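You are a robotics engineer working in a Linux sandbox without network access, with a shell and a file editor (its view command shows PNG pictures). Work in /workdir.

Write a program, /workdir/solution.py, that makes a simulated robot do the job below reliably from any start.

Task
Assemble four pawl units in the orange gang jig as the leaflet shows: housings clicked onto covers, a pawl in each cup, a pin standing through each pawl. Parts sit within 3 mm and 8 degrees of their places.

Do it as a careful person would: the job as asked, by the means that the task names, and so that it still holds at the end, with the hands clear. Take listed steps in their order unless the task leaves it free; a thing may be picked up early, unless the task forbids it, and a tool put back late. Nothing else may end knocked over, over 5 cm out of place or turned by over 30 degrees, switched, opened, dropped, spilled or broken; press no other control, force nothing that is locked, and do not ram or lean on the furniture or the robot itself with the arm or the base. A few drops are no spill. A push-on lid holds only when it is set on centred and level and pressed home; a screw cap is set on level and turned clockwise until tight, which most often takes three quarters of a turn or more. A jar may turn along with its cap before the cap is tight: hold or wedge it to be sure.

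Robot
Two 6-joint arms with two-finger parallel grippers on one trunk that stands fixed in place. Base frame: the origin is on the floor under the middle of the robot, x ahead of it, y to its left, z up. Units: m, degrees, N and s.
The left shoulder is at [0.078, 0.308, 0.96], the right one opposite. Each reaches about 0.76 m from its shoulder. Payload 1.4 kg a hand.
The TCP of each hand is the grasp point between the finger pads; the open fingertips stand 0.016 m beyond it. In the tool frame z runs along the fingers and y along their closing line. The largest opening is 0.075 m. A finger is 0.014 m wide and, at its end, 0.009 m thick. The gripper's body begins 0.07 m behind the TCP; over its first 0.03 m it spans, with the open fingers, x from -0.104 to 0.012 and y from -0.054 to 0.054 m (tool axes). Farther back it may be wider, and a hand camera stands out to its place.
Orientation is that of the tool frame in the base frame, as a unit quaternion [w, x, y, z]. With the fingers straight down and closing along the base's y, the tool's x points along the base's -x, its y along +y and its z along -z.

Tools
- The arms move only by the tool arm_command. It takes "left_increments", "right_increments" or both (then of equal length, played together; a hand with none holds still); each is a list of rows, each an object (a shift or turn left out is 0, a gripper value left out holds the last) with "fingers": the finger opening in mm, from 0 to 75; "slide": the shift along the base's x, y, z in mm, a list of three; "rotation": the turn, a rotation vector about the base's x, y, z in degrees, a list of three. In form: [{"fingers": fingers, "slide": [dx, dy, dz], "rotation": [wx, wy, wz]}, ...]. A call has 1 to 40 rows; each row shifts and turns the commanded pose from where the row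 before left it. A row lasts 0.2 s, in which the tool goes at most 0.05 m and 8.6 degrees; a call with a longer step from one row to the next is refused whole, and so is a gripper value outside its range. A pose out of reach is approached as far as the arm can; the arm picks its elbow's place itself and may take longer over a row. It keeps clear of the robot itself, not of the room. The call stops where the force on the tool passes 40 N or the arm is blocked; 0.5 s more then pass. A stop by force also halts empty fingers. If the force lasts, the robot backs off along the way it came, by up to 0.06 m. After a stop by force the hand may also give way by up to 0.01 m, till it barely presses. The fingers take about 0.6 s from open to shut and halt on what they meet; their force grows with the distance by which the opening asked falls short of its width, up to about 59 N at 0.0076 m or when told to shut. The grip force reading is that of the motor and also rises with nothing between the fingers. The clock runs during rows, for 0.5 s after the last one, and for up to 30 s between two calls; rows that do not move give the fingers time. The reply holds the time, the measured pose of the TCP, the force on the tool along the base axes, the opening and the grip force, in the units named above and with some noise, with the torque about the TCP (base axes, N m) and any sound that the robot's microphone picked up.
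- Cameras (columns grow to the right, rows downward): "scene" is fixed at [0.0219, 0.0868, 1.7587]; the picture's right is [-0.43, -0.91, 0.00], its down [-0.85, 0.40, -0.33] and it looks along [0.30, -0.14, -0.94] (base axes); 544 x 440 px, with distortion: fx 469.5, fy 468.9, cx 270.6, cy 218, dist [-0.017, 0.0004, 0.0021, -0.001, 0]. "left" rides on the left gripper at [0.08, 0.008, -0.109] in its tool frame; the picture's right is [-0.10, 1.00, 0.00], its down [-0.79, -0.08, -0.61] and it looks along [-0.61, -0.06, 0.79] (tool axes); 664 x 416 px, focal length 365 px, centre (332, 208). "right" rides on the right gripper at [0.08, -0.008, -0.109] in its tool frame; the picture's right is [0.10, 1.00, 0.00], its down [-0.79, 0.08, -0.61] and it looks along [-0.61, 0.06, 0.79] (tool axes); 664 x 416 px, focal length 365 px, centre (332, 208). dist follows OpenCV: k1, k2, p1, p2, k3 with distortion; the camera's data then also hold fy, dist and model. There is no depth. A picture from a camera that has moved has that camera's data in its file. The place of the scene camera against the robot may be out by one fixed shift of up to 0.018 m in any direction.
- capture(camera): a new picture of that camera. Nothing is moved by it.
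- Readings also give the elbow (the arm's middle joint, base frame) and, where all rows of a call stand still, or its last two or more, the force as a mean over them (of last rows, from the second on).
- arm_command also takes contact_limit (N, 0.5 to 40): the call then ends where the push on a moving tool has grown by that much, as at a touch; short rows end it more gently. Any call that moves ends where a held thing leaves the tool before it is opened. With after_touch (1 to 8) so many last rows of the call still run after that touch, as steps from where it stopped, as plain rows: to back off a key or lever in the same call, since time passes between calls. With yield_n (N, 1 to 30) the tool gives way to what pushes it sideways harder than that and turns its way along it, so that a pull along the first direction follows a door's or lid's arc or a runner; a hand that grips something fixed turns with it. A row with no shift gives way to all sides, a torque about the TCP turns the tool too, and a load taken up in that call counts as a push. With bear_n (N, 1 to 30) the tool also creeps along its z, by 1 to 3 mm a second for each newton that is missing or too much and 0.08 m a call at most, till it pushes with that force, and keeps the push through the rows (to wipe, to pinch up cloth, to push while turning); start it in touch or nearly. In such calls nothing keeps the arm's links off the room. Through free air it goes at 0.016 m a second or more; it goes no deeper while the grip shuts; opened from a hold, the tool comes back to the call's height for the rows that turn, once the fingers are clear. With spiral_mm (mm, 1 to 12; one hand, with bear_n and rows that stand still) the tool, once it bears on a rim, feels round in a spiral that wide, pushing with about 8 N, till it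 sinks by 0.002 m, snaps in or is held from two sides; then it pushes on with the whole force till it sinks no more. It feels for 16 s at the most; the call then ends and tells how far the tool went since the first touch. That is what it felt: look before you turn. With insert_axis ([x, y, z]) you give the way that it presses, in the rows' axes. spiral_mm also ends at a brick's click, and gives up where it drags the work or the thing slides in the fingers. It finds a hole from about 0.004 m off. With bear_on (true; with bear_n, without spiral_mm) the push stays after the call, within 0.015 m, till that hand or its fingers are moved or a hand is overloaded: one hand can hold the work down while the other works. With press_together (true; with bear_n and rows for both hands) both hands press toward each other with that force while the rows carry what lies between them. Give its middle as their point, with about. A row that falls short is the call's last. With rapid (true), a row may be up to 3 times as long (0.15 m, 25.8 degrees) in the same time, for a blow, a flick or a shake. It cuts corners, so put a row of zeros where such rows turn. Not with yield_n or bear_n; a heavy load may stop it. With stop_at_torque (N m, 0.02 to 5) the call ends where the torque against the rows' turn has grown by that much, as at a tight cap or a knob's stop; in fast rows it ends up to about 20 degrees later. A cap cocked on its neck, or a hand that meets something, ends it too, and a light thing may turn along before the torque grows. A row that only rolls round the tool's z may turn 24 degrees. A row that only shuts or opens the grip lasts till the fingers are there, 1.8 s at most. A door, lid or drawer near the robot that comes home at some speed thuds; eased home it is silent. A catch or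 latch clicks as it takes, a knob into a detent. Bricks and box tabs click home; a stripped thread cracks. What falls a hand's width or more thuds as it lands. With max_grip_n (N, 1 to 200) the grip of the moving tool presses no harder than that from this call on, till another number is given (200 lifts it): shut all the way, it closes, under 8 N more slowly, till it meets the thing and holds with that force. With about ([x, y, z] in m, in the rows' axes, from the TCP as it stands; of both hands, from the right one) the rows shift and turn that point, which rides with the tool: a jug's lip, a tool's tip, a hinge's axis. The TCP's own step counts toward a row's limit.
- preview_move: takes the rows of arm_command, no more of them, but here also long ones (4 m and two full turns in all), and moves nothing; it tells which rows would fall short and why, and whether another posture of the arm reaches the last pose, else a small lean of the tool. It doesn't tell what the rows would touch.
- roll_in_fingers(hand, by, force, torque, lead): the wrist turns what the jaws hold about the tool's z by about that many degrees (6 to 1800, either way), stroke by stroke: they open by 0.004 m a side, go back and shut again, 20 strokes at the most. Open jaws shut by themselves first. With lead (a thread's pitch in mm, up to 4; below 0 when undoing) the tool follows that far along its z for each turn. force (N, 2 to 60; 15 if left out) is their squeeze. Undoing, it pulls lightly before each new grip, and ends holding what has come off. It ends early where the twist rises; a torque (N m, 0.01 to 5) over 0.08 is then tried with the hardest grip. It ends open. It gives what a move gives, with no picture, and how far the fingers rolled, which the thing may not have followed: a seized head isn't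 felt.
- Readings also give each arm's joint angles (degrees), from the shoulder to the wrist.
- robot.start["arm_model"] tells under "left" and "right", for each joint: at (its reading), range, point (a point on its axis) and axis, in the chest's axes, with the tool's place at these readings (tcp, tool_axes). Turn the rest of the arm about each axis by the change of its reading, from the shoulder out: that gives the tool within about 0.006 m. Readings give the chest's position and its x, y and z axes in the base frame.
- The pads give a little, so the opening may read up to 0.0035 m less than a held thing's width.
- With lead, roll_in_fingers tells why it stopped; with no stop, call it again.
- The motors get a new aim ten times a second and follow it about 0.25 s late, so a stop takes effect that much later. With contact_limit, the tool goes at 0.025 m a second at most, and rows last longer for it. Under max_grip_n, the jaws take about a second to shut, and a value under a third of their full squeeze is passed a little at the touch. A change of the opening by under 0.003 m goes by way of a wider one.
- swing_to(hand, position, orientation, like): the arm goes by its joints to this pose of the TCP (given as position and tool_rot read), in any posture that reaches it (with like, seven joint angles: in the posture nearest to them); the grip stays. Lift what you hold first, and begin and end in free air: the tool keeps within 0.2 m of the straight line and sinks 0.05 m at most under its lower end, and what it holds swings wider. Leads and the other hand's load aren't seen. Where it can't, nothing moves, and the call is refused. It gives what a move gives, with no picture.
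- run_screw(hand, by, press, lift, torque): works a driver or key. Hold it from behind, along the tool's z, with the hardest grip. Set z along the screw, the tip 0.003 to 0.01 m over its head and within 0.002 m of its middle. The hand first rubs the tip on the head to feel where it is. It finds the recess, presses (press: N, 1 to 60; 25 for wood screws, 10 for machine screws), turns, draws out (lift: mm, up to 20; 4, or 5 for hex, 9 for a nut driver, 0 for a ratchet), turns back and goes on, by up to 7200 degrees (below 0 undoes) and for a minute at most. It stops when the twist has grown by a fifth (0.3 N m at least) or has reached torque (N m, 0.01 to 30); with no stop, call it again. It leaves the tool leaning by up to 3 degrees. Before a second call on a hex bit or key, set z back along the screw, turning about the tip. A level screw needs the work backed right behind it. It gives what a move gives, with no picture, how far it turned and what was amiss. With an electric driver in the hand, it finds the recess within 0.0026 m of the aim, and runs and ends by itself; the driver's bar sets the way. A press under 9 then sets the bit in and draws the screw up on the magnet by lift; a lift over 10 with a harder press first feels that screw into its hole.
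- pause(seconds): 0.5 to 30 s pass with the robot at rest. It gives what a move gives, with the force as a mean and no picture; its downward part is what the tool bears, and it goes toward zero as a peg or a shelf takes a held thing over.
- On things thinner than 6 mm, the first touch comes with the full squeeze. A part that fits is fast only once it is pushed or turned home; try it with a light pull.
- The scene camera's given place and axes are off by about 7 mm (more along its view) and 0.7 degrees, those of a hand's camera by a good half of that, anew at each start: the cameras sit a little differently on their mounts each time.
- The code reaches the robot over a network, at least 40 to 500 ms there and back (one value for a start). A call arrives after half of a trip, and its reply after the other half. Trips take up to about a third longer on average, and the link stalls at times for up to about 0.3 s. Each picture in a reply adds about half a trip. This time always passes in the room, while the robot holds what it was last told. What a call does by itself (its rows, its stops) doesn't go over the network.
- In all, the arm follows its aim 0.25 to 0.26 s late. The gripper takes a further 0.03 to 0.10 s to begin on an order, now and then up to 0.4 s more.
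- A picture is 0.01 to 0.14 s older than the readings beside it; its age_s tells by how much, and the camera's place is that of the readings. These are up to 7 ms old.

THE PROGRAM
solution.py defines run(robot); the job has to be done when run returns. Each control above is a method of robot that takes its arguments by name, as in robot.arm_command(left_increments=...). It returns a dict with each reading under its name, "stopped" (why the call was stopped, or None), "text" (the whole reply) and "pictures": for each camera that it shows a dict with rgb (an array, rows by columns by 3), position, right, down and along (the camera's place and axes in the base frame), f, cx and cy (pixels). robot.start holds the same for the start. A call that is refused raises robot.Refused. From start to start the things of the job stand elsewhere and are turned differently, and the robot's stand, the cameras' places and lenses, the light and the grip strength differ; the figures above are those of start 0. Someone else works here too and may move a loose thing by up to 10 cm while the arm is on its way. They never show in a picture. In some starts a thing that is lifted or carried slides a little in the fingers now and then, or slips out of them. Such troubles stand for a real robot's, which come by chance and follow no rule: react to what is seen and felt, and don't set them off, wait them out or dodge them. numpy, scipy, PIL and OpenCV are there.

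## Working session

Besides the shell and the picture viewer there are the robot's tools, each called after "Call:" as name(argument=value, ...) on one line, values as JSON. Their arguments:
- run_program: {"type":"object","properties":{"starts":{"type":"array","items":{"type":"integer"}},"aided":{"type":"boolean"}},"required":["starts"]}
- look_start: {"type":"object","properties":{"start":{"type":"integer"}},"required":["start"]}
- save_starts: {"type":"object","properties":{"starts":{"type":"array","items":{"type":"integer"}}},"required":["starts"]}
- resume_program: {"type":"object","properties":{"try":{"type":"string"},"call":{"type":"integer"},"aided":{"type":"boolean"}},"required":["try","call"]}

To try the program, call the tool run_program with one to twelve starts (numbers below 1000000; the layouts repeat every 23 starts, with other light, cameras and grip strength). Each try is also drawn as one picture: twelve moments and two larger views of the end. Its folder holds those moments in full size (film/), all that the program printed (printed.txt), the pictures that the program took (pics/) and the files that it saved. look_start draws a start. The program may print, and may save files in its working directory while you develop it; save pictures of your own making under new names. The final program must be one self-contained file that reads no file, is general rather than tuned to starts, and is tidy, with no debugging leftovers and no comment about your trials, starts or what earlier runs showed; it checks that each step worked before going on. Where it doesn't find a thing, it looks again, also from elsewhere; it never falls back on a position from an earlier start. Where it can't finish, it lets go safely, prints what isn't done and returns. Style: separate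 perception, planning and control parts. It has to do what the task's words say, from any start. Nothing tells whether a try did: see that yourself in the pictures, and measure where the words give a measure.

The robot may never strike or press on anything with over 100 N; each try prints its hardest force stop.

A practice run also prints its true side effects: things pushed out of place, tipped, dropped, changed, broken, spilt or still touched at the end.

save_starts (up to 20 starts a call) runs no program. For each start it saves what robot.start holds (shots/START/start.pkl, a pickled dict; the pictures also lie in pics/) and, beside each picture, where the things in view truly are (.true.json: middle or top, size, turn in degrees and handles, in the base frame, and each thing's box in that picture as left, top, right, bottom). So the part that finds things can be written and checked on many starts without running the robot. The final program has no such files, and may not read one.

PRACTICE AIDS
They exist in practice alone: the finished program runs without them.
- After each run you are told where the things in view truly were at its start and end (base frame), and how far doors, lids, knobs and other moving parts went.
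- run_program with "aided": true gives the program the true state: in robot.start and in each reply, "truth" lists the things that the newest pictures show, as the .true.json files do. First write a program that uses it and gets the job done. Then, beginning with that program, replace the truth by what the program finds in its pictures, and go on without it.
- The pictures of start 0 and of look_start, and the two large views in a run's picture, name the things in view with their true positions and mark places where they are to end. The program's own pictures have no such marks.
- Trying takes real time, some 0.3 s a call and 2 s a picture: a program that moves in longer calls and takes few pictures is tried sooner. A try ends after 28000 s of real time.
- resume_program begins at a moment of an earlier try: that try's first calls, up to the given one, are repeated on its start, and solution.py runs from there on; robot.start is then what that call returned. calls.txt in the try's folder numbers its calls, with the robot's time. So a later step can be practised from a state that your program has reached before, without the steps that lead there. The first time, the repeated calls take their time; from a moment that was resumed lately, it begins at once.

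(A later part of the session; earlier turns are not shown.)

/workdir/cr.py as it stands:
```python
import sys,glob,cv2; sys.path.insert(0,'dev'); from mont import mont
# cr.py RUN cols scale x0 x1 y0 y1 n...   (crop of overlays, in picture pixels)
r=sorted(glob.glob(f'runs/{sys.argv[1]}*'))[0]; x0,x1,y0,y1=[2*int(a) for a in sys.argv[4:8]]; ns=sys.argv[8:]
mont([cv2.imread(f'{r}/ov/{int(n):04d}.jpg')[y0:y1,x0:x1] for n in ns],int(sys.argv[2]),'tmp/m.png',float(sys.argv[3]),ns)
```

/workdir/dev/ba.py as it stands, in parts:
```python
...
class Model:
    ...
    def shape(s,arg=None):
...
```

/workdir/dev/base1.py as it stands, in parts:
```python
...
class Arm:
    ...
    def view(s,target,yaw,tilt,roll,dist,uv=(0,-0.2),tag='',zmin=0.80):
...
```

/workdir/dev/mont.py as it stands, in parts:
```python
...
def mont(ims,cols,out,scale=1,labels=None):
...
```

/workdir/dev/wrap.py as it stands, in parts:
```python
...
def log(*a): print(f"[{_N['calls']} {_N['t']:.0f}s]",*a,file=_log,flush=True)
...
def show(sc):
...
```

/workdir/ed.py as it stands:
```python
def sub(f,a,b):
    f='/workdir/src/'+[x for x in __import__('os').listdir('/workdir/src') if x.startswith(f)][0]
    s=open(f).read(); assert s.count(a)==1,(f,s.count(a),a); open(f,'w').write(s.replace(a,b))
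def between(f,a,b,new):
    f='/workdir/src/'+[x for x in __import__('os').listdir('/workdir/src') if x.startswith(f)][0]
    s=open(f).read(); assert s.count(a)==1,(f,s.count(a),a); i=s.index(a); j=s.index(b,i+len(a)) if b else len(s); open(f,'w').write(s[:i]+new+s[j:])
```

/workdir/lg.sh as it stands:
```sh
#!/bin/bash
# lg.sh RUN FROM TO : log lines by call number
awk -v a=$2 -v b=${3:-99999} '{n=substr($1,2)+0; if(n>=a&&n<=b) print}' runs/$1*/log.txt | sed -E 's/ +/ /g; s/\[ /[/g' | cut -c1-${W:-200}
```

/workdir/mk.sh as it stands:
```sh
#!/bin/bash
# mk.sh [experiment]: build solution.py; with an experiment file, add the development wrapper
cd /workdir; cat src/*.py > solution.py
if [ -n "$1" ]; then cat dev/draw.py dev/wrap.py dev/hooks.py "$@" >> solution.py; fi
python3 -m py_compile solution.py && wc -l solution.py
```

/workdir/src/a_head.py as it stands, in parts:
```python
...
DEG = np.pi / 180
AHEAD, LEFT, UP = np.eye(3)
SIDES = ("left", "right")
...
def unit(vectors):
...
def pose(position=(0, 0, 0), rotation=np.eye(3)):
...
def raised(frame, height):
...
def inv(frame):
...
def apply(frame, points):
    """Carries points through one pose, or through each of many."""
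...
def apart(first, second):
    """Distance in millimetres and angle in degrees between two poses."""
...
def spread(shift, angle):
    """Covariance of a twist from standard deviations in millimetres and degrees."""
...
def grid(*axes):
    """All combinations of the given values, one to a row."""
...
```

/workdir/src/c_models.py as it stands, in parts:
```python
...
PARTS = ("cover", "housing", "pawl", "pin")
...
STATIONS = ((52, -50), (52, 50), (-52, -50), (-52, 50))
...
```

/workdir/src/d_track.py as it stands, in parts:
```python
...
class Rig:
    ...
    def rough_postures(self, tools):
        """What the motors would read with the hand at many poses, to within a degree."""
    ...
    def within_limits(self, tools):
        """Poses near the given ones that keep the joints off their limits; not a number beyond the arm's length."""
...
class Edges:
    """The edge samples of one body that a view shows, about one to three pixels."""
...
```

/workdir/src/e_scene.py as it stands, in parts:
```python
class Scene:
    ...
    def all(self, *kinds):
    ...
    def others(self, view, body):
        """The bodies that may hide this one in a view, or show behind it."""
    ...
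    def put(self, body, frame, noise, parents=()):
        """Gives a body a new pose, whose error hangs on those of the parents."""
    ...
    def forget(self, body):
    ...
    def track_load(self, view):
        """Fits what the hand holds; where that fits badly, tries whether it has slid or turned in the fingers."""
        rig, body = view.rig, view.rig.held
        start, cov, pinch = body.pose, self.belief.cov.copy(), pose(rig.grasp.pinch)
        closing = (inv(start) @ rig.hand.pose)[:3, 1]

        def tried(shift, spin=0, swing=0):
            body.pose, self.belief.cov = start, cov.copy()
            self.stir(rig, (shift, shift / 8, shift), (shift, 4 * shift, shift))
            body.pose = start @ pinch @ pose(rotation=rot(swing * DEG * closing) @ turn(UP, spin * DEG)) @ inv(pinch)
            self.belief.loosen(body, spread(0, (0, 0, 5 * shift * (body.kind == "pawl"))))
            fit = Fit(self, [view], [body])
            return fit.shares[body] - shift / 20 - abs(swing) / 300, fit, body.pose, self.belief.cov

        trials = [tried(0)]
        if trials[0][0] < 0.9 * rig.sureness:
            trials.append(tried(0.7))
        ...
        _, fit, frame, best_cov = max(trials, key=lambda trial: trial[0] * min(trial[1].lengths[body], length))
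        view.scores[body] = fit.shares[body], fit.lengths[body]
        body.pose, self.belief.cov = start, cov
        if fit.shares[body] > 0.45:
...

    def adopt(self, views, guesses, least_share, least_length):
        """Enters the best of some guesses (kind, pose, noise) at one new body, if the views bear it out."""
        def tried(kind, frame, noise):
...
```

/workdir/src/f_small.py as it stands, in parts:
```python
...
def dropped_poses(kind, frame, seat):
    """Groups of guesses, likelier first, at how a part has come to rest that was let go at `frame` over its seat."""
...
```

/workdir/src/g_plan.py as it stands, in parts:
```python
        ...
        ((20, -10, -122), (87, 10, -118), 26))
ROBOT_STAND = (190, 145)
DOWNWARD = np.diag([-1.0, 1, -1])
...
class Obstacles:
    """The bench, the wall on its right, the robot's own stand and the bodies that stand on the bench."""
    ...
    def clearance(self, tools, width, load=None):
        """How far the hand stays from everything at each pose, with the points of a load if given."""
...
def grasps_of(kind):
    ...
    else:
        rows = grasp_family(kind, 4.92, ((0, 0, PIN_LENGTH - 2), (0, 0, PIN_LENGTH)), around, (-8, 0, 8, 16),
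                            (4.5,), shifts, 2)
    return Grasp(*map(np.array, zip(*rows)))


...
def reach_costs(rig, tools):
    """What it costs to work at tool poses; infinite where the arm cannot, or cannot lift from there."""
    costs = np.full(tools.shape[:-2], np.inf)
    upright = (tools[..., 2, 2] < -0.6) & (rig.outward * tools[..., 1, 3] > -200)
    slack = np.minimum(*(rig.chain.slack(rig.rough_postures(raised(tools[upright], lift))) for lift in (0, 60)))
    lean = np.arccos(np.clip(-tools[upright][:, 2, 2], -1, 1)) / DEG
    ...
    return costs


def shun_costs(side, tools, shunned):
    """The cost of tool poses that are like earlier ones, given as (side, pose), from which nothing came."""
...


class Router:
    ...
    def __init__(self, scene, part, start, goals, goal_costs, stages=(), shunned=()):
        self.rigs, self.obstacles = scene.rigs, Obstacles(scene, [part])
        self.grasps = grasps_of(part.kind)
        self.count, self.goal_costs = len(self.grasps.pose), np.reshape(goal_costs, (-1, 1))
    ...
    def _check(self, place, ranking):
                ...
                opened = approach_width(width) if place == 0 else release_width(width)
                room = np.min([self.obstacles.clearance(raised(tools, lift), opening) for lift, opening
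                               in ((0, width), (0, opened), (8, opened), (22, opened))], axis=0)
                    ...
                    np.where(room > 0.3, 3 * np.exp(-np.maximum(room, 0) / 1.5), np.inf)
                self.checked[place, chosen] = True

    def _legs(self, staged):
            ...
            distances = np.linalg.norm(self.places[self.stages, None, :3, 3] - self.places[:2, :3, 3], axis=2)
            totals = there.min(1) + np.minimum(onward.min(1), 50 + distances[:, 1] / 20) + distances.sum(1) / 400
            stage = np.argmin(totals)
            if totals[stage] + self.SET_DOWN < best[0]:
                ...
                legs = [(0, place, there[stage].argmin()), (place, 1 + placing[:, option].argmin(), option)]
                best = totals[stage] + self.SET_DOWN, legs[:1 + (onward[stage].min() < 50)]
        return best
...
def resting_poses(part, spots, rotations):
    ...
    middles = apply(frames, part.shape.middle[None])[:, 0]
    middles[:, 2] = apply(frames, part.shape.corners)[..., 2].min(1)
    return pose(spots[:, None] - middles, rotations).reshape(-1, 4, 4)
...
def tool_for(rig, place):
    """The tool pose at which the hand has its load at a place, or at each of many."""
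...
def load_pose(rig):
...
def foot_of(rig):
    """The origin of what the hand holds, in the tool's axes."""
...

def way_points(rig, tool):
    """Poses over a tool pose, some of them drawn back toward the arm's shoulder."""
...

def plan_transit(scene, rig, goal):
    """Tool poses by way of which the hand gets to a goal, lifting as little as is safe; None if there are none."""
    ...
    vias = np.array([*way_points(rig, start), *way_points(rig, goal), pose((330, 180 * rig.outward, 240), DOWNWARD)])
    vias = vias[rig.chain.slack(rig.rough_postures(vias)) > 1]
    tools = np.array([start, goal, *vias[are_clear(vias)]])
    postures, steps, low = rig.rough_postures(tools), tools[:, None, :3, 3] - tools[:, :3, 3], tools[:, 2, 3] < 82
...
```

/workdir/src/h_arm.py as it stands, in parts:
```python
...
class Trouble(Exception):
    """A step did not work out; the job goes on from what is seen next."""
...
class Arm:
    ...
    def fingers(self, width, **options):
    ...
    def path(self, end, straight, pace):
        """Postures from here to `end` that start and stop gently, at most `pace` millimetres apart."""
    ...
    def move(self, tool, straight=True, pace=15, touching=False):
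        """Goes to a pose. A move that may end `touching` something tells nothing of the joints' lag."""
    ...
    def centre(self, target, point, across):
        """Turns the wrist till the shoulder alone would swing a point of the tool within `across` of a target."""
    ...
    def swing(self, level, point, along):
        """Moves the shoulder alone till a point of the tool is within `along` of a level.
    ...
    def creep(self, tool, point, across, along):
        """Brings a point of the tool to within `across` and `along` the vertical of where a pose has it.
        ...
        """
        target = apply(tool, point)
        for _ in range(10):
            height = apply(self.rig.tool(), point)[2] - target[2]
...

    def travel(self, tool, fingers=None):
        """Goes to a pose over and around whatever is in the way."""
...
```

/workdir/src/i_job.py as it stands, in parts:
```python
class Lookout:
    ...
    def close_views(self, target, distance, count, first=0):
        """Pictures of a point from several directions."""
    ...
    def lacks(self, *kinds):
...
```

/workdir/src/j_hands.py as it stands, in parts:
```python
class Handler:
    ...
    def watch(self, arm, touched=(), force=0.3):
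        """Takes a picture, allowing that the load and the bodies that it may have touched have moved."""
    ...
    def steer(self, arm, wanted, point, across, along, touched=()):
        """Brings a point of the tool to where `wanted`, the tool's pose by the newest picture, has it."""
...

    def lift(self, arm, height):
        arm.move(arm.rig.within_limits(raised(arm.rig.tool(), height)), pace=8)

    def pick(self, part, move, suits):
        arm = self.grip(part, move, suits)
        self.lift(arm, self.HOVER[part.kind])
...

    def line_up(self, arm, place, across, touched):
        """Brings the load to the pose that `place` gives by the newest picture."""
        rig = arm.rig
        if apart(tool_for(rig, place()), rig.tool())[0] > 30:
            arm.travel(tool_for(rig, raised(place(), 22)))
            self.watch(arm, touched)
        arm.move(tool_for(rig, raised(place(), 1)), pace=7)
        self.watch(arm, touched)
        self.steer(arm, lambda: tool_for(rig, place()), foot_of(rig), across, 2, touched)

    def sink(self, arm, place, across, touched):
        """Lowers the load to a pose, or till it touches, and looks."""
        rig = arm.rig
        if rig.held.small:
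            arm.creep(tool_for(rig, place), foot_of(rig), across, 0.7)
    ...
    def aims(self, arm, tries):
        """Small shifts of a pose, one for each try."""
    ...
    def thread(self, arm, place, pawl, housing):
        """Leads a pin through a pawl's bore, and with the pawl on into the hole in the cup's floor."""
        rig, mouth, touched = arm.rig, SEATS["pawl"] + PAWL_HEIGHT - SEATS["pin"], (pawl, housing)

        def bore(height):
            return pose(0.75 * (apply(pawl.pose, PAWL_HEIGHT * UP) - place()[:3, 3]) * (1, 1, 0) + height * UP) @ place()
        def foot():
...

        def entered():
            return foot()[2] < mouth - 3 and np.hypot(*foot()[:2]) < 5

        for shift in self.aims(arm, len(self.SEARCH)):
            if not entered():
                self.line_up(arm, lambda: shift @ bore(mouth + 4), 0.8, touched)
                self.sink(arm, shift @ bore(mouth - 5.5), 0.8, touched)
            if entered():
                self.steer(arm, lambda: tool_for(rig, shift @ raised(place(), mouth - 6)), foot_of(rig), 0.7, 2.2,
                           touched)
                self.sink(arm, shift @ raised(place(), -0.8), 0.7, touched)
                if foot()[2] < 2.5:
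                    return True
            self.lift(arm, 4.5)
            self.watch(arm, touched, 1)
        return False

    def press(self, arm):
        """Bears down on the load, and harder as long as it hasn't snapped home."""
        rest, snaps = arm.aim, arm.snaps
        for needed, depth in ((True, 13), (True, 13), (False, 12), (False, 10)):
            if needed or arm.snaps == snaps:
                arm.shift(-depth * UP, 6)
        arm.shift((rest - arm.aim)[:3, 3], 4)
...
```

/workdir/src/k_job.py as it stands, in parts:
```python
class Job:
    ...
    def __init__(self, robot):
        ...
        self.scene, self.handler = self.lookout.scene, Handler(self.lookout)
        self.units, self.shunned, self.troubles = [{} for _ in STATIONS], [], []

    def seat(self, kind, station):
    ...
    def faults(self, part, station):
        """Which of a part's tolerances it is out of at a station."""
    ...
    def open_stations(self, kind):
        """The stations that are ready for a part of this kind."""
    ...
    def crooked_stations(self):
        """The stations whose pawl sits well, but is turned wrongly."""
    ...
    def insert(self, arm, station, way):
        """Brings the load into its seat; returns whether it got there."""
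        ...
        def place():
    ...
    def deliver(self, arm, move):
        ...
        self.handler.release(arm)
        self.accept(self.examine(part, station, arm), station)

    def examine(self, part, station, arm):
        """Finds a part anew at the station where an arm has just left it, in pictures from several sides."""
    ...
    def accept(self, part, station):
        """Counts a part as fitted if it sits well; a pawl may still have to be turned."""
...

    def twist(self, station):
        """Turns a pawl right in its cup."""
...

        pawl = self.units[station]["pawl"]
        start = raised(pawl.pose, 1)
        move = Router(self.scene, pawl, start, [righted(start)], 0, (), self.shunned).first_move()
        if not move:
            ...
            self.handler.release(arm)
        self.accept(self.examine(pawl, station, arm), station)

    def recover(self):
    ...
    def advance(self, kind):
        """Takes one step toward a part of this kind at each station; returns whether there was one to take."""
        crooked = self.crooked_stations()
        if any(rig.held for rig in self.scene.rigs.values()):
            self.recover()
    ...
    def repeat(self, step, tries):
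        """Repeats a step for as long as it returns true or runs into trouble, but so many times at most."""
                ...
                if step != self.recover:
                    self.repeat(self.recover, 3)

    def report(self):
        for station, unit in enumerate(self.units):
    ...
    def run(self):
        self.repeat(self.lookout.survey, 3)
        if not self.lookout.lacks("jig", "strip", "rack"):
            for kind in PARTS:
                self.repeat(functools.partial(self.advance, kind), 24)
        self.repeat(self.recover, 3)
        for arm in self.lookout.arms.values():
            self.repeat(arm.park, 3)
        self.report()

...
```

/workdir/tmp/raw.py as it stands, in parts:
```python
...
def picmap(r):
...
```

```bash
cd /workdir && for r in 028_start48 028_start56 028_start66 028_start70; do echo "== $r"; W=150 ./lg.sh $r 0 | awk '/GRIP pin/{p=1} p' | grep  "GRIP\|PICKED\|DOWN\|EXAM\|TROUB" | uniq | head -48; done
```

```text
== 028_start48
[265 602s] GRIP pin [489.6 -176.6 7.2] yaw 1.2 tilt 0.3 right True w 5 tip [0. 0. 19.5] roll 0 goal [358.9 -57.9 40.6] yaw 31.2 tilt 0.2 lean 0 0
[279 638s] GRIPPED w 3.4 [1.9 -0. 1.9 0.1 -0.5 -0.1]
[281 641s] PICKED pin w 3.4 inhand [2.6 -0. 2. 0. -3.6 -0.1]
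[305 668s] DOWN [-0.7 0.3 6.7] yaw 0.5 tilt 4.2 inhand [1.6 -0.1 34.9] w 3.4
[321 681s] DOWN [-0. -0.4 0.5] yaw 0.1 tilt 0.6 inhand [1.4 -0.1 35. ] w 3.4
[356 709s] DOWN [-0.4 -0.5 6.9] yaw 0.9 tilt 0.9 inhand [1.5 -0.2 34.8] w 3.4
[374 724s] DOWN [-0.1 0. 6.8] yaw 0.6 tilt 1.4 inhand [1.7 -0.1 34.8] w 3.4
[408 753s] DOWN [0.8 -1. 6.9] yaw 1.4 tilt 1.0 inhand [1.7 -0.2 34.6] w 3.4
[446 784s] DOWN [0.2 -0.2 2.3] yaw 1.0 tilt 5.0 inhand [-0.4 -0.2 34.4] w 3.4
[454 801s] EXAMINED pin 1 [-0.4 0. 0.1] yaw -0.7 tilt 1.1 [0.68 40.99] [0 0 0 0]
[454 801s] GRIP pin [490.2 -220.7 7. ] yaw 1.2 tilt 0.1 right True w 5 tip [0. 0. 19.5] roll 0 goal [358.9 -58.1 40.4] yaw 16.1 tilt 0.1 lean 0 0
[468 832s] GRIPPED w 3.8 [0.1 0. -0.2 0.4 0.2 0. ]
[470 834s] PICKED pin w 3.8 inhand [0.1 0. -0.3 0.4 0.2 0. ]
[504 866s] DOWN [0.6 -0.1 -0.6] yaw 0.2 tilt 1.3 inhand [0.6 0.6 37.6] w 3.8
[535 891s] DOWN [1. -0.5 0.2] yaw 0.4 tilt 0.7 inhand [1.6 0.5 37.9] w 3.8
[543 908s] EXAMINED pin 0 [-0. 0. 0.2] yaw -0.4 tilt 0.6 [0.7 49.15] [0 0 0 0]
== 028_start56
[795 1274s] GRIP pin [543.7 -145.3 6.9] yaw -1.2 tilt 0.3 right True w 5 tip [0. 0. 19.5] roll 0 goal [314.3 -19.4 41.6] yaw -16.0 tilt 0.4 lean 0 0
[816 1325s] GRIPPED w 3.2 [1.3 -0. -1.4 0.1 0. 0.6]
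[818 1329s] PICKED pin w 3.2 inhand [1.3 -0. -1.4 0.1 0.1 0.6]
[833 1348s] DOWN [-0.3 0.1 0. ] yaw 0.0 tilt 0.7 inhand [-1. 0.3 38.7] w 3.1
[856 1371s] DOWN [0.2 -0.3 -0.7] yaw 0.3 tilt 0.4 inhand [-1. 0.3 38.7] w 3.6
[864 1392s] EXAMINED pin 0 [0.2 -0.2 -0.2] yaw -1.0 tilt 0.9 [0.73 53.74] [0 0 0 0]
[864 1392s] GRIP pin [543. -189. 6.7] yaw -1.2 tilt 0.6 right True w 5 tip [0. 0. 19.5] roll 0 goal [316.8 80.5 41.6] yaw 43.6 tilt 0.3 lean 1 0
[874 1425s] GRIPPED w 3.8 [0.5 0. -0.6 -0.2 0.1 -0. ]
[876 1428s] PICKED pin w 3.8 inhand [0.5 0. -0.7 -0.2 0.1 -0. ]
[898 1460s] DOWN [-0.6 0.5 0.2] yaw 0.1 tilt 1.8 inhand [0.4 -0.4 37.6] w 3.8
[924 1485s] DOWN [0.1 0.3 -0.5] yaw 0.1 tilt 2.0 inhand [0.5 -0.4 37.6] w 3.8
[933 1510s] EXAMINED pin 2 [-0.2 0.2 5. ] yaw -0.2 tilt 2.1 [0.71 68.98] [0 1 0 0]
[933 1510s] TROUBLE a pin does not sit well
[933 1510s] GRIP pin [313.7 -19.5 46.7] yaw -1.2 tilt 2.4 right True w 5 tip [0. 0. 19.5] roll 0 goal [316.8 80.5 41.6] yaw 28.6 tilt 0.3 lean 2 0
[969 1570s] TROUBLE the fingers did not get hold of a pin
[971 1574s] GRIP pin [313.8 -20.5 46.2] yaw -5.0 tilt 5.3 right True w 5 tip [0. 0. 19.5] roll 0 goal [316.8 80.5 41.6] yaw -46.4 tilt 0.4 lean 5 0
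[990 1602s] GRIPPED w 3.7 [-1. -0. 0.1 -0.1 0.5 -0.5]
[992 1605s] PICKED pin w 3.7 inhand [-0.1 -0. -0.2 -0.2 -5.5 -1.5]
[1032 1669s] DOWN [-1.8 -1.6 1.1] yaw -1.8 tilt 3.9 inhand [4. 1.2 36.5] w 3.7
[1043 1680s] DOWN [-2.8 -2.1 11.8] yaw -1.7 tilt 5.6 inhand [4. 1.2 36.5] w 3.7
[1070 1710s] DOWN [0.3 -1.6 6.8] yaw 0.1 tilt 2.1 inhand [5.1 1.1 36.9] w 3.7
[1089 1731s] DOWN [-0.1 0.6 -0.8] yaw 0.3 tilt 0.4 inhand [4.6 1.1 37.5] w 3.7
[1118 1758s] DOWN [1.1 -0.6 1.8] yaw 0.3 tilt 0.7 inhand [4.7 1. 37.4] w 3.7
[1126 1780s] EXAMINED pin 2 [0.5 -0.1 -0. ] yaw -0.5 tilt 1.8 [0.78 47.53] [0 0 0 0]
[1126 1780s] GRIP pin [542. -233.1 6.6] yaw -1.1 tilt 0.5 right True w 5 tip [0. 0. 19.5] roll 0 goal [316.7 80.5 41.6] yaw 88.6 tilt 0.4 lean 0 0
[1180 1847s] GRIPPED w 3.5 [0.2 0. -0.6 0.1 0.1 0.3]
[1182 1850s] PICKED pin w 3.7 inhand [0.2 0. -0.7 0.1 0.1 0.3]
[1215 1886s] DOWN [-1. -1.3 -1.6] yaw 1.8 tilt 0.2 inhand [1.1 1.5 37.6] w 3.7
[1249 1918s] DOWN [-0.5 -0. 0.5] yaw 3.3 tilt 0.4 inhand [1.3 1.6 37.2] w 3.7
[1257 1937s] EXAMINED pin 3 [0.2 0.1 0.5] yaw -0.2 tilt 0.1 [0.72 47.47] [0 0 0 0]
[1257 1937s] GRIP pin [540.7 -277.2 6.6] yaw -1.2 tilt 0.5 right True w 5 tip [0.2 -0.6 19.5] roll 0 goal [420.1 77.8 40.9] yaw 58.9 tilt 0.4 lean 7 8
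[1270 1963s] GRIPPED w 3.8 [0.2 0. -0.3 -0.1 0.1 0.1]
[1272 1966s] PICKED pin w 3.8 inhand [-0.2 0.1 -0.4 0.3 1.4 0.2]
[1301 2000s] DOWN [-0.8 -0.2 -1.3] yaw 0.7 tilt 1.9 inhand [-3. -0. 36.8] w 3.8
[1317 2016s] DOWN [0.5 -0.4 0.2] yaw 0.6 tilt 1.9 inhand [-3. -0.1 36.7] w 3.8
[1325 2037s] EXAMINED pin 1 [0.3 -0.1 -0.3] yaw 0.2 tilt 0.3 [0.84 61.38] [0 0 0 0]
== 028_start66
[473 926s] GRIP pin [586.6 -147.5 7.5] yaw -1.4 tilt 0.3 right True w 5 tip [0.4 -0.4 19.5] roll 0 goal [357.6 -20.8 40.8] yaw 13.5 tilt 0.2 lean 8 8
[501 959s] GRIPPED w 3.3 [-0.8 -0. 0.8 -0.6 1.8 -0.9]
[503 962s] PICKED pin w 3.3 inhand [-0.7 -0.1 0.5 -0.9 1.9 -1. ]
[542 995s] DOWN [-0.2 -0.7 -0.3] yaw 0.2 tilt 2.1 inhand [-3.3 -1.2 35.7] w 3.3
[557 1007s] DOWN [0.5 0.6 -0.2] yaw 0.3 tilt 2.5 inhand [-3.3 -1.2 35.8] w 3.3
[565 1025s] EXAMINED pin 0 [-0.2 -0.1 -0.2] yaw -0.7 tilt 1.3 [0.84 48.89] [0 0 0 0]
[565 1025s] GRIP pin [586.4 -190.4 7.5] yaw -1.3 tilt 0.4 right True w 5 tip [0.3 -0.5 19.5] roll 0 goal [358.4 -20.2 40.9] yaw 28.6 tilt 0.2 lean 8 8
[578 1050s] TROUBLE a pin is not where it was
[579 1052s] TROUBLE a pose is out of reach
[580 1053s] TROUBLE a pose is out of reach
[581 1054s] TROUBLE a pose is out of reach
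[586 1065s] GRIP pin [586.8 -189.9 7.5] yaw -1.3 tilt 1.2 right True w 5 tip [1.2 0.3 19.7] roll 0 goal [361.1 80. 40.8] yaw 28.8 tilt 0.1 lean 15 16
[601 1085s] GRIPPED w 4.0 [0.8 -0. 0.4 0.5 0.3 -0.1]
[603 1088s] PICKED pin w 4.0 inhand [1.1 0. 0.4 0.9 -1.1 -0.3]
[644 1126s] DOWN [-0.8 -0. -1. ] yaw -0.5 tilt 2.4 inhand [7.7 0.5 35.5] w 4.0
[701 1171s] DOWN [0.5 -0.1 4.2] yaw -0.3 tilt 2.5 inhand [7.8 0.3 35.4] w 4.0
[710 1180s] DOWN [0.3 -0.1 9.4] yaw -0.4 tilt 2.6 inhand [8.1 0.3 35.4] w 4.0
[747 1212s] DOWN [-0.3 0.6 -0.3] yaw 0.0 tilt 4.0 inhand [6.3 0.3 36. ] w 4.0
[756 1219s] DOWN [-0.1 -0.8 -0.1] yaw -0.1 tilt 4.2 inhand [6.4 0.3 36. ] w 4.0
[765 1241s] EXAMINED pin 2 [-0.1 0.1 -0.1] yaw -0.8 tilt 0.3 [0.88 44.81] [0 0 0 0]
[765 1241s] GRIP pin [585.7 -234.5 7.1] yaw -1.4 tilt 0.3 right True w 5 tip [0. 0. 19.5] roll 0 goal [361.1 79.9 40.9] yaw 13.8 tilt 0.1 lean 0 0
[789 1274s] GRIPPED w 3.7 [0.2 -0.1 0.2 -0.3 0.8 0.2]
[791 1277s] PICKED pin w 3.7 inhand [0.2 -0.1 0.2 -0.3 0.8 0.2]
[820 1304s] DOWN [0.5 -0.6 0.4] yaw 0.4 tilt 1.7 inhand [-0.7 0.3 36. ] w 3.7
[845 1324s] DOWN [0.1 0.6 -0.4] yaw 0.4 tilt 1.7 inhand [-0.8 0.3 36. ] w 3.7
[853 1343s] EXAMINED pin 3 [-0.4 0.2 0.3] yaw -0.7 tilt 0.6 [0.93 54.7 ] [0 0 0 0]
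== 028_start70
[589 1197s] GRIP pin [587.5 -126.2 7.3] yaw 0.4 tilt 0.2 right True w 5 tip [0.4 -0.4 19.5] roll 0 goal [353.5 36.5 40.9] yaw -13.9 tilt 0.1 lean 8 8
[713 1385s] TROUBLE the fingers did not get hold of a pin
[714 1386s] TROUBLE a pose is out of reach
[715 1388s] TROUBLE a pose is out of reach
[723 1408s] GRIP pin [588.6 -124.3 10.1] yaw 2.0 tilt 1.8 right True w 5 tip [0.4 -0.4 19.5] roll 0 goal [354.2 37.4 40.9] yaw -13.8 tilt 0.1 lean 7 8
[748 1447s] GRIPPED w 3.7 [0.6 0. -0.1 -0. 0.2 0.3]
[750 1451s] PICKED pin w 3.7 inhand [0.6 0. -0.1 -0. 0.2 0.2]
[783 1493s] DOWN [0.5 -0.6 -0.4] yaw 0.1 tilt 5.0 inhand [-1.8 -0.3 37.1] w 3.8
[831 1547s] DOWN [1.9 -1.4 3. ] yaw 0.7 tilt 3.4 inhand [-2.7 0. 36.8] w 3.8
[865 1587s] DOWN [-0.5 -0.2 8.7] yaw 1.9 tilt 4.3 inhand [-2.5 0.4 36.3] w 3.8
[902 1630s] DOWN [0.6 -1.1 3.2] yaw 1.7 tilt 4.6 inhand [-2.3 0.6 36.5] w 3.8
[952 1687s] DOWN [0.7 -0.6 3.7] yaw 1.7 tilt 3.8 inhand [-3.4 0.5 35.9] w 3.8
[979 1718s] DOWN [-0.3 -0. 3.8] yaw 1.6 tilt 3.0 inhand [-3.8 0.4 35.6] w 3.8
[998 1740s] DOWN [0.1 -0.5 3.2] yaw 1.4 tilt 3.3 inhand [-3. 0.5 36.2] w 3.8
[1021 1767s] DOWN [-0. 0.3 2.9] yaw 0.8 tilt 3.7 inhand [-2.2 0.3 36.7] w 3.8
[1056 1806s] DOWN [0.8 -0.8 6.1] yaw 1.0 tilt 3.8 inhand [-3.7 0.5 36.7] w 3.8
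[1098 1854s] DOWN [1.3 -0.4 2.4] yaw 1.1 tilt 5.0 inhand [-2.2 0.3 37.2] w 3.8
[1106 1875s] EXAMINED pin 2 [-0. -0.4 0.2] yaw -0.4 tilt 0.8 [0.74 44.27] [0 0 0 0]
[1106 1875s] TROUBLE a pawl cannot be turned in its cup
```

```bash
cd /workdir && cat > tmp/p1.py <<'E'
import sys,glob,cv2,re,numpy as np; sys.path.insert(0,'/workdir/dev'); sys.path.insert(0,'/workdir/tmp')
from mont import mont; from raw import picmap
ims=[];names=[]
for run in ('028_start48','028_start56','028_start64','028_start66','028_start70'):
    r='/workdir/runs/'+run; pm=picmap(r); held=False; looks=[]; first=False; k=0
    for l in open(r+'/log.txt'):
        m=re.match(r'\[(\d+) ',l)
        if not m: continue
        n=int(m[1])
        if 'PICKED pin' in l: held=True; looks=[]
        if held and ' look ' in l: looks.append(n)
        if held and 'DOWN' in l:
            held=False; k+=1
            if k>3: continue
            for q in looks[-2:]:
                im=cv2.imread(pm[q])[90:170,295:365]; im=(255*(im/255)**0.7).astype(np.uint8)
                ims.append(cv2.resize(im,None,fx=3.2,fy=3.2,interpolation=cv2.INTER_CUBIC)); names.append(f'{run[-2:]}:{q}')
mont(ims,8,'/workdir/tmp/m.png',1,names)
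E
python3 tmp/p1.py
```

```text
(no output)
```

View /workdir/tmp/m.png

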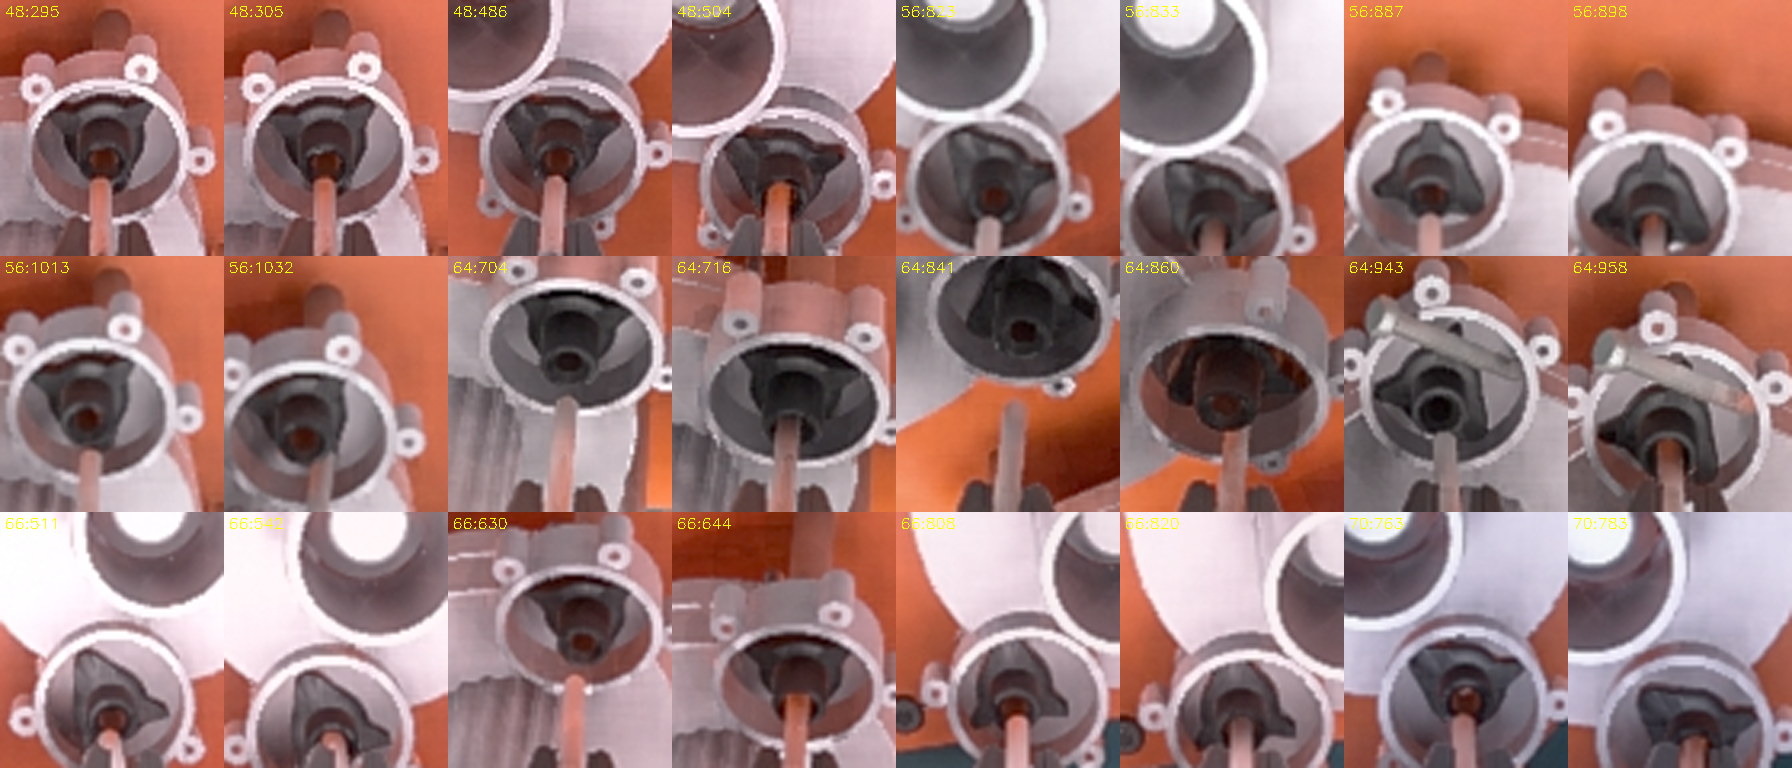

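```bash
cd /workdir && W=170 ./lg.sh 028_start64 758 835 | grep -v "look\|adopt" | cut -c1-150; python3 cr.py 028_start64 6 1.5 280 380 70 190 771 773 776 781 783 786 791 808 810 820 832 834
```

```text
[770 1609s] creep True n 12 from [-0.3 -0.9 2.3] to [-0.1 -0.5 -0.6]
[772 1612s] fingers 0 3.2 jitter [1.4 1. 2.4]
[774 1615s] fingers 12.9 13.2 jitter [-0.2 -0. 0.6]
[775 1616s] move r [536.6 -68.2 56.3] by 9.0 err [-0.05 -0.05 -0.66] rot [0.04 0.24 0.27] F [-2.5, -2.4, 0.1] w 13.2
[777 1619s] move r [537. -67.5 47.4] by 9.2 err [0.13 0.04 -0.73] rot [0.14 -0.08 0.05] F [2.3, 1.7, 0.0] w 13.2
[780 1622s] creep True n 2 from [-0.4 -0.2 2.5] to [-1. -0.2 0.3]
[782 1625s] fingers 0 3.6 jitter [0.8 0.4 1.8]
[784 1628s] fingers 12.9 13.5 jitter [1.5 0.9 2.3]
[785 1629s] move r [536.8 -68.2 56.6] by 7.5 err [1.09 0.08 0.73] rot [-0.09 -0.44 0.05] F [-1.7, 0.2, 0.6] w 13.5
[787 1632s] move r [536.8 -69.1 47.5] by 10.1 err [1.94 1.39 2.24] rot [0.11 -0.25 -0.01] F [2.7, 1.5, -0.4] w 13.5
[790 1635s] creep True n 2 from [2.1 1.2 6.3] to [-0.7 -0.6 0.6]
[792 1638s] fingers 0 0.0 jitter [2.9 0.9 4.8]
[793 1639s] fingers 12.9 13.2 jitter [0.5 0.5 1.4]
[793 1639s] TROUBLE the fingers did not get hold of a pin
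[794 1641s] fingers 19.2 19.1 jitter [1.4 0.6 1.4]
[794 1641s] TROUBLE a pose is out of reach
[795 1642s] fingers 25.1 24.9 jitter [1.7 0.9 2.3]
[795 1642s] TROUBLE a pose is out of reach
[796 1644s] fingers 30.9 30.8 jitter [0.8 0.6 0.8]
[796 1644s] TROUBLE a pose is out of reach
[796 1644s] GRIP pin [535.9 -69.2 7.7] yaw 2.3 tilt 1.3 right True w 5 tip [1.2 0. 19.7] roll 0 goal [299.9 91.4 41.6] yaw 121.5 tilt 0.3 lean 15 16
[797 1654s] move r [533.1 -69.3 76.1] by 23.0 err [0.75 -0.8 0.03] rot [0.3 -0.32 0.23] F [2.5, 2.4, -0.4] w 30.8
[798 1656s] fingers 12.9 13.1 jitter [-0.2 0.1 -1.1]
[800 1659s] move r [533. -70.9 55.5] by 20.4 err [-1.28 0.03 -3.58] rot [-0.07 0.45 0.05] F [1.4, 0.5, 1.7] w 13.1
[802 1661s] move r [533. -70.9 46.5] by 6.4 err [-0.06 -0.33 0.02] rot [-0.13 -0.02 -0.22] F [0.1, 0.1, -0.5] w 13.1
[807 1667s] creep True n 4 from [-0.4 -0.2 3.1] to [1. 0.2 0.3]
[809 1669s] fingers 0 3.4 jitter [-0.6 -0.3 1.1]
[811 1672s] fingers 12.9 13.3 jitter [0.5 0.1 1.2]
[812 1674s] move r [532.3 -70.7 55.3] by 7.9 err [0.73 -0.38 0.32] rot [0.12 0.06 -0.16] F [0.5, 0.5, -0.4] w 13.3
[814 1677s] move r [533.6 -70.5 46.8] by 8.8 err [-0.66 0.1 -0.53] rot [-0.02 0.13 -0.12] F [-1.0, -0.1, 0.1] w 13.3
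[817 1680s] creep True n 2 from [-0.9 0.5 3.1] to [-0.7 0.3 0.4]
[819 1683s] fingers 0 3.3 jitter [0.3 -0.2 0.2]
[821 1686s] fingers 12.9 13.2 jitter [0.1 0. -0. ]
[822 1688s] move r [531.4 -69.8 53.7] by 9.2 err [0.24 0.72 -1.15] rot [0.03 0.26 0.05] F [3.0, 1.8, -0.6] w 13.2
[824 1690s] move r [533.7 -69.5 46.2] by 7.1 err [-0.35 0.9 0.08] rot [0.18 -0.2 0.19] F [-3.3, -0.9, 1.0] w 13.2
[828 1695s] creep True n 3 from [-0.4 1.2 4. ] to [0.3 -0.2 0.7]
[831 1698s] creep True n 2 from [0.5 -0.7 1. ] to [0.3 -0.8 0.4]
[833 1701s] fingers 0 3.4 jitter [0. -0.1 -0.6]
[834 1701s] GRIPPED w 3.4 [-2.3 0. -0.7 0.8 -1.5 -1.2]
[835 1705s] move r [534.3 -70.4 74.9] by 32.0 err [3.21 1.48 10.14] rot [0.42 -0.98 -0.05] F [4.2, 2.2, 0.0] w 3.4
```

View /workdir/tmp/m.png

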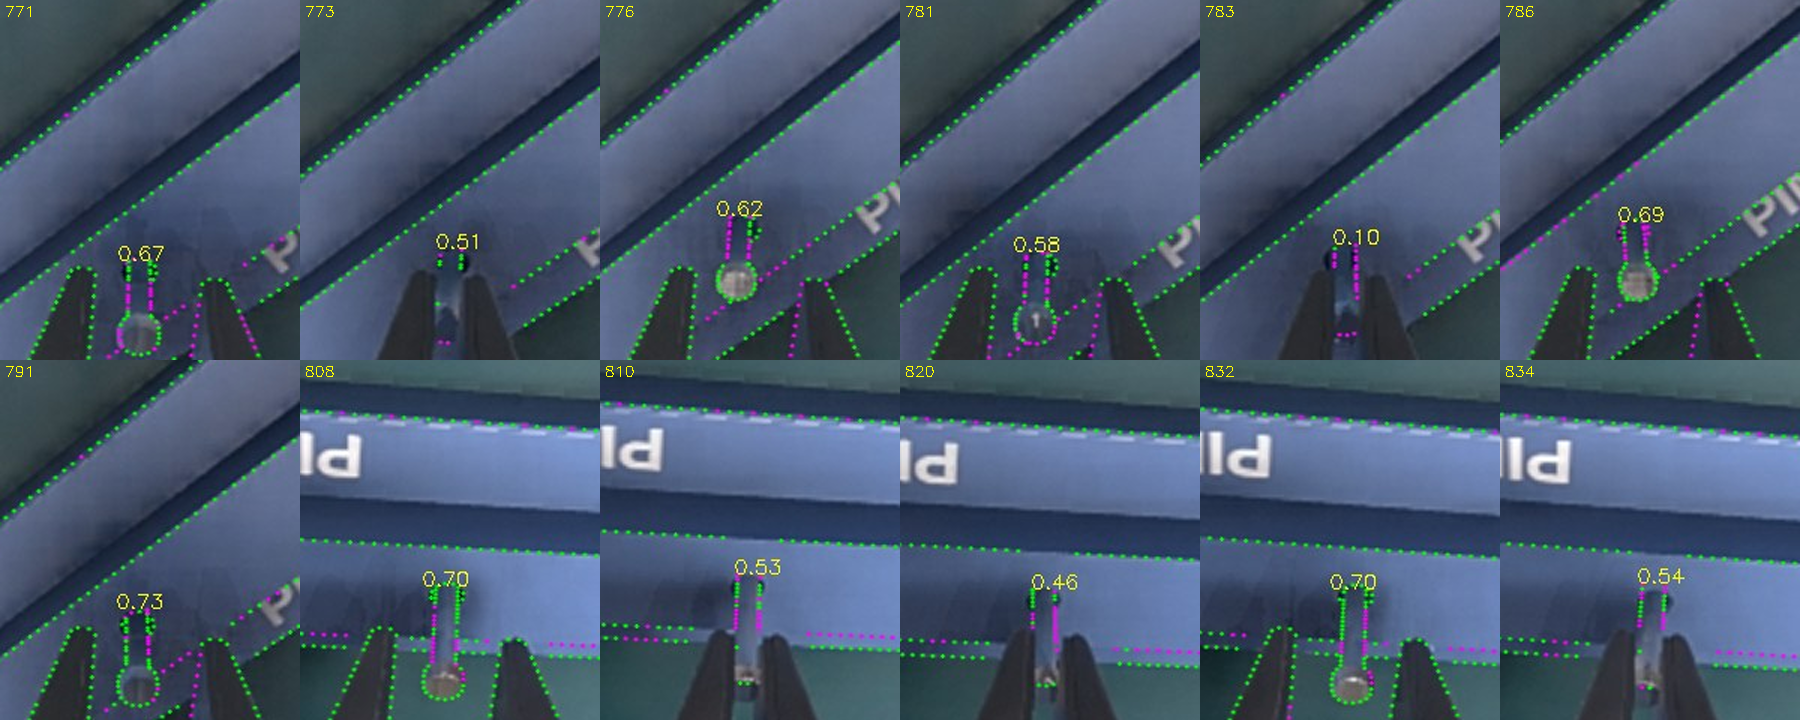

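```bash
cd /workdir && rm -rf src_bak4 && cp -r src src_bak4 && cat > tmp/e6.py <<'E'
import sys; sys.path.insert(0,'/workdir')
from ed import *
# 1,2
sub('g_',"middles[:, 2] = apply(frames, part.shape.corners)[..., 2].min(1)","middles[:, 2] = np.minimum(apply(frames, part.shape.corners)[..., 2].min(1), 0)")
sub('g_',"ROBOT_STAND = (190, 145)","ROBOT_STAND = (178, 145)")
# 3
between('g_',"    slack = np.minimum(*(rig.chain.slack(rig.rough_postures(raised(tools[upright]","def shun_costs",
'''    low, high = (rig.rough_postures(raised(tools[upright], lift)) for lift in (0, 60))
    slack = np.minimum(rig.chain.slack(low), rig.chain.slack(high))
    lean = np.arccos(np.clip(-tools[upright][:, 2, 2], -1, 1)) / DEG
    strains = np.maximum([lean / 28, (11 - slack) / 5, (55 - low[:, 2] / DEG) / 15], 0)
    costs[upright] = np.where(slack > 2.5, np.square(strains).sum(0), np.inf)
    return costs


''')
sub('g_','''"""What it costs to work at tool poses; infinite where the arm cannot, or cannot lift from there."""''',
'''"""What it costs to work at tool poses; infinite where the arm cannot, or cannot lift from there.

    A leaning hand, a joint near its limit and a stretched elbow each add to it.
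    """''')
sub('g_',"around, (-8, 0, 8, 16),\n                            (4.5,), shifts, 2)","around,\n                            (-8, 0, 8, 16, 24, 32), (4.5,), shifts, 2)")
# 4
between('g_',"                room = np.min([self.obstacles.clearance(raised(tools, lift), opening)","                self.checked[place, chosen] = True",
'''                room = np.array([self.obstacles.clearance(raised(tools, lift), opening) for lift, opening
                                 in ((0, width), (0, opened), (4, opened), (10, opened), (22, opened))])
                self.costs[place].reshape(len(SIDES), -1)[:, chosen] += \\
                    np.where(room > 0.3, 1.2 * np.exp(-np.maximum(room, 0) / 1.5), np.inf).sum(0)
''')
sub('g_',"""            totals = there.min(1) + np.minimum(onward.min(1), 50 + distances[:, 1] / 20) + distances.sum(1) / 400
""","""            nearer = distances[:, 1] < np.linalg.norm((self.places[0] - self.places[1])[:3, 3]) - 30
            totals = there.min(1) + distances.sum(1) / 400 \\
                + np.minimum(onward.min(1), np.where(nearer, 50 + distances[:, 1] / 20, np.inf))
""")
sub('g_',"legs[:1 + (onward[stage].min() < 50)]","legs[:1 + np.isfinite(onward[stage].min())]")
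# 5
between('g_',"def way_points(rig, tool):","def plan_transit",
'''def drawn_back(rig, tool, retreats, lifts):
    """Poses over a tool pose, each drawn back toward the arm's shoulder; only those that the arm reaches."""
    back = unit((rig.chain.points[0] - tool[:3, 3]) * (1, 1, 0))
    tools = rig.within_limits(pose(np.outer(retreats, back)) @ raised(tool, lifts))
    return tools[rig.chain.slack(rig.rough_postures(tools)) > 1]


def way_points(rig, tool):
    retreats, heights = grid((0, 40, 110), (90, 115, 150, 200)).T
    return drawn_back(rig, tool, retreats, np.maximum(heights - tool[2, 3], 0))


''')
sub('g_',"""    vias = vias[rig.chain.slack(rig.rough_postures(vias)) > 1]
""","")
between('j_',"    def lift(self, arm, height):","    def pick(",
'''    def lift(self, arm, height):
        for tool in drawn_back(arm.rig, arm.rig.tool(), (0, 5, 12, 25, 50), height)[:1]:
            arm.move(tool, pace=8)

''')
between('j_',"    def line_up(self, arm, place","    def sink(",
'''    def line_up(self, arm, place, across, touched):
        """Brings the load to the pose that `place` gives by the newest picture."""
        rig = arm.rig
        if np.any(np.greater(apart(tool_for(rig, place()), rig.tool()), (30, 15))):
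            arm.travel(tool_for(rig, raised(place(), 22)))
            self.watch(arm, touched)
        for _ in range(2):
            arm.move(tool_for(rig, raised(place(), 1)), pace=7)
            self.watch(arm, touched)
            if np.all(np.less(apart(tool_for(rig, place()), rig.tool()), (5, 2.5))):
                break
        self.steer(arm, lambda: tool_for(rig, place()), foot_of(rig), across, 2, touched)

''')
# creep: level again after the last centring
between('h_',"        target = apply(tool, point)\n        for _ in range(10):","    def travel(",
'''        target, centred = apply(tool, point), False
        for _ in range(10):
            height = apply(self.rig.tool(), point)[2] - target[2]
            if abs(height) < along + 0.3 * centred:
                if centred:
                    break
                self.centre(target + height * UP, point, across)
                centred = True
            else:
                drop = height / np.ceil(abs(height) / 3.5)
                if not centred:
                    self.centre(target + (height - drop / 2) * UP, point, max(across, 0.8))
                if not self.swing(target[2] + height - drop, point, along if drop == height else 1.5):
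                    return False
        return True

''')
E
python3 tmp/e6.py && ./mk.sh
```

```text
2596 solution.py
```

```bash
cd /workdir && cat > tmp/e7.py <<'E'
import sys; sys.path.insert(0,'/workdir')
from ed import *
between('e_',"        trials = [tried(0)]\n","        view.scores[body] = fit.shares[body], fit.lengths[body]\n        body.pose, self.belief.cov = start, cov",
'''        lowest = body.shape.points[Edges(view, body, self.others(view, body)).index, 2].min(initial=np.inf)
        trials = [tried(0)]
        if body.kind == "pin":
            trials += [tried(0.8, 0, swing) for swing in range(-18, 19, 6) if lowest < 3]
        else:
            if trials[0][0] < 0.9 * rig.sureness:
                trials.append(tried(0.7))
            if max(trial[0] for trial in trials) < max(0.75 * rig.sureness, 0.45):
                spins = range(-45, 46, 15) if body.kind == "pawl" else [0]
                trials += [tried(1.5, spin, swing) for spin, swing in grid(spins, (-16, 0, 16))]
        length = trials[0][1].lengths[body]
        _, fit, frame, best_cov = max(trials, key=lambda trial: (trial[0] - 0.3) * min(trial[1].lengths[body], length))
''')
sub('e_','''"""Fits what the hand holds; where that fits badly, tries whether it has slid or turned in the fingers."""''',
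'''"""Fits what the hand holds; where that fits badly, tries whether it has slid or turned in the fingers.

        Only a pin's tip shows how it has swung, so that is tried whenever the tip should show.
        """''')
between('j_',"        def entered():","    def press(",
'''        def entered():
            return foot()[2] < mouth - 3 and np.hypot(*(load_pose(rig) - bore(0))[:2, 3]) < 2.6

        def at(frame):
            return tool_for(rig, shift @ frame)

        for attempt, shift in enumerate(self.aims(arm, len(self.SEARCH))):
            if not entered():
                eye = inv(rig.held.pose)[:3, 3]
                self.line_up(arm, lambda: bore(mouth) @ pose(4.5 * eye / eye[2]), 2.5, touched)
                self.steer(arm, lambda: at(bore(mouth + 2.8)), foot_of(rig), 0.8, 1.3, touched)
                self.sink(arm, shift @ bore(mouth - 5.5), 0.8, touched)
            if entered():
                self.steer(arm, lambda: at(raised(place(), mouth - 6)), foot_of(rig), 0.7, 2.2, touched)
                self.sink(arm, shift @ raised(place(), -0.8), 0.7, touched)
                if foot()[2] < 3.6 and entered():
                    return True
            height = mouth - 6 if entered() and attempt % 3 < 2 else mouth + 4
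            arm.creep(raised(rig.tool(), height - foot()[2]), foot_of(rig), 1.5, 1.2)
            self.watch(arm, touched, 1)
        return False

''')
sub('j_','''"""Leads a pin through a pawl's bore, and with the pawl on into the hole in the cup's floor."""''',
'''"""Leads a pin through a pawl's bore, and with the pawl on into the hole in the cup's floor.

        The tip is first held on the camera's sight line to the bore, where it shows against the dark hub.
        """''')
sub('g_',"        self.rigs, self.obstacles = scene.rigs, Obstacles(scene, [part])\n",
'''        threaded = [pin for pin in scene.all("pin") if part.kind == "pawl" and apart(pin.pose, part.pose)[0] < 8]
        self.rigs, self.obstacles = scene.rigs, Obstacles(scene, [part, *threaded])
''')
between('k_',"        self.accept(self.examine(part, station, arm), station)\n\n    def examine","    def twist(",
'''        self.units[station][part.kind] = part
        self.examine(station, arm)

    def find_again(self, part, seat, views):
        """Finds a part afresh at its seat, in the given pictures and in more from other sides; None if it isn't there."""
        noise = spread(0.7, (2, 2, 6)) if part.small else spread(1.5, 3)
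        for count, group in zip((3, 5), dropped_poses(part.kind, part.pose, seat)):
            if part.small and len(views) < count:
                views += self.lookout.close_views(seat[:3, 3] + 12 * UP, 165, count - len(views), len(views))
            found = self.scene.adopt(views, [(part.kind, guess, noise) for guess in group],
                                     *((0.68, 40) if part.kind == "pin" else (0.55, 60)))
            if found:
                return found
        return None

    def examine(self, station, arm=None):
        """Checks a station's latest part, and with a pin its pawl. A pawl counts as fitted however it is turned."""
        unit, views = self.units[station], []
        kinds = [kind for kind in ("pin", "pawl") if kind in unit] or [PARTS[len(unit) - 1]]
        for kind in kinds:
            part, seat = unit.pop(kind), self.seat(kind, station)
            self.scene.forget(part)
            if arm and not views:
                views.append(self.handler.watch(arm, [body for body in unit.values() if not body.buried], 1))
            found = self.find_again(part, seat, views)
            if "pin" in unit and not found:
                found = part
                self.scene.put(part, part.pose, spread(0.7, 3))
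            if not found:
                self.lookout.leads[kind].append(seat[:3, 3])
            elif "pin" in unit or not self.faults(found, station)[:3 if found.small else 4].any():
                unit[kind], found.loose = found, False
        if "housing" in unit:
            unit["cover"].buried = True
        for kind in set(kinds) - set(unit):
            raise Trouble("a %s does not sit well" % kind)

''')
sub('k_',"        self.accept(self.examine(pawl, station, arm), station)\n","        self.examine(station, arm)\n")
sub('k_',"        pawl = self.units[station][\"pawl\"]\n","        pawl = self.units[station][\"pawl\"]\n        self.twists[station] += 1\n")
sub('k_',"        self.units, self.shunned, self.troubles = [{} for _ in STATIONS], [], []\n",
"        self.units, self.twists = [{} for _ in STATIONS], collections.Counter()\n        self.shunned, self.troubles = [], []\n")
sub('k_',"""        crooked = self.crooked_stations()
""","""        patience = 3 if self.open_stations(kind) else 8
        crooked = [station for station in self.crooked_stations() if self.twists[station] < patience]
""")
between('k_',"        if not self.lookout.lacks(\"jig\", \"strip\", \"rack\"):\n","        self.repeat(self.recover, 3)\n        for arm",
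'''        if not self.lookout.lacks("jig", "strip", "rack"):
            self.assemble()
            for station, unit in enumerate(self.units):
                if "pin" in unit:
                    self.repeat(functools.partial(self.examine, station), 1)
            self.assemble()
''')
sub('k_',"    def report(self):","""    def assemble(self):
        for kind in PARTS:
            self.repeat(functools.partial(self.advance, kind), 24)

    def report(self):""")
E
python3 tmp/e7.py && ./mk.sh && grep -n "def examine" -A26 src/k_job.py | head -5
```

```text
2629 solution.py
137:    def examine(self, station, arm=None):
138-        """Checks a station's latest part, and with a pin its pawl. A pawl counts as fitted however it is turned."""
139-        unit, views = self.units[station], []
140-        kinds = [kind for kind in ("pin", "pawl") if kind in unit] or [PARTS[len(unit) - 1]]
141-        for kind in kinds:
```

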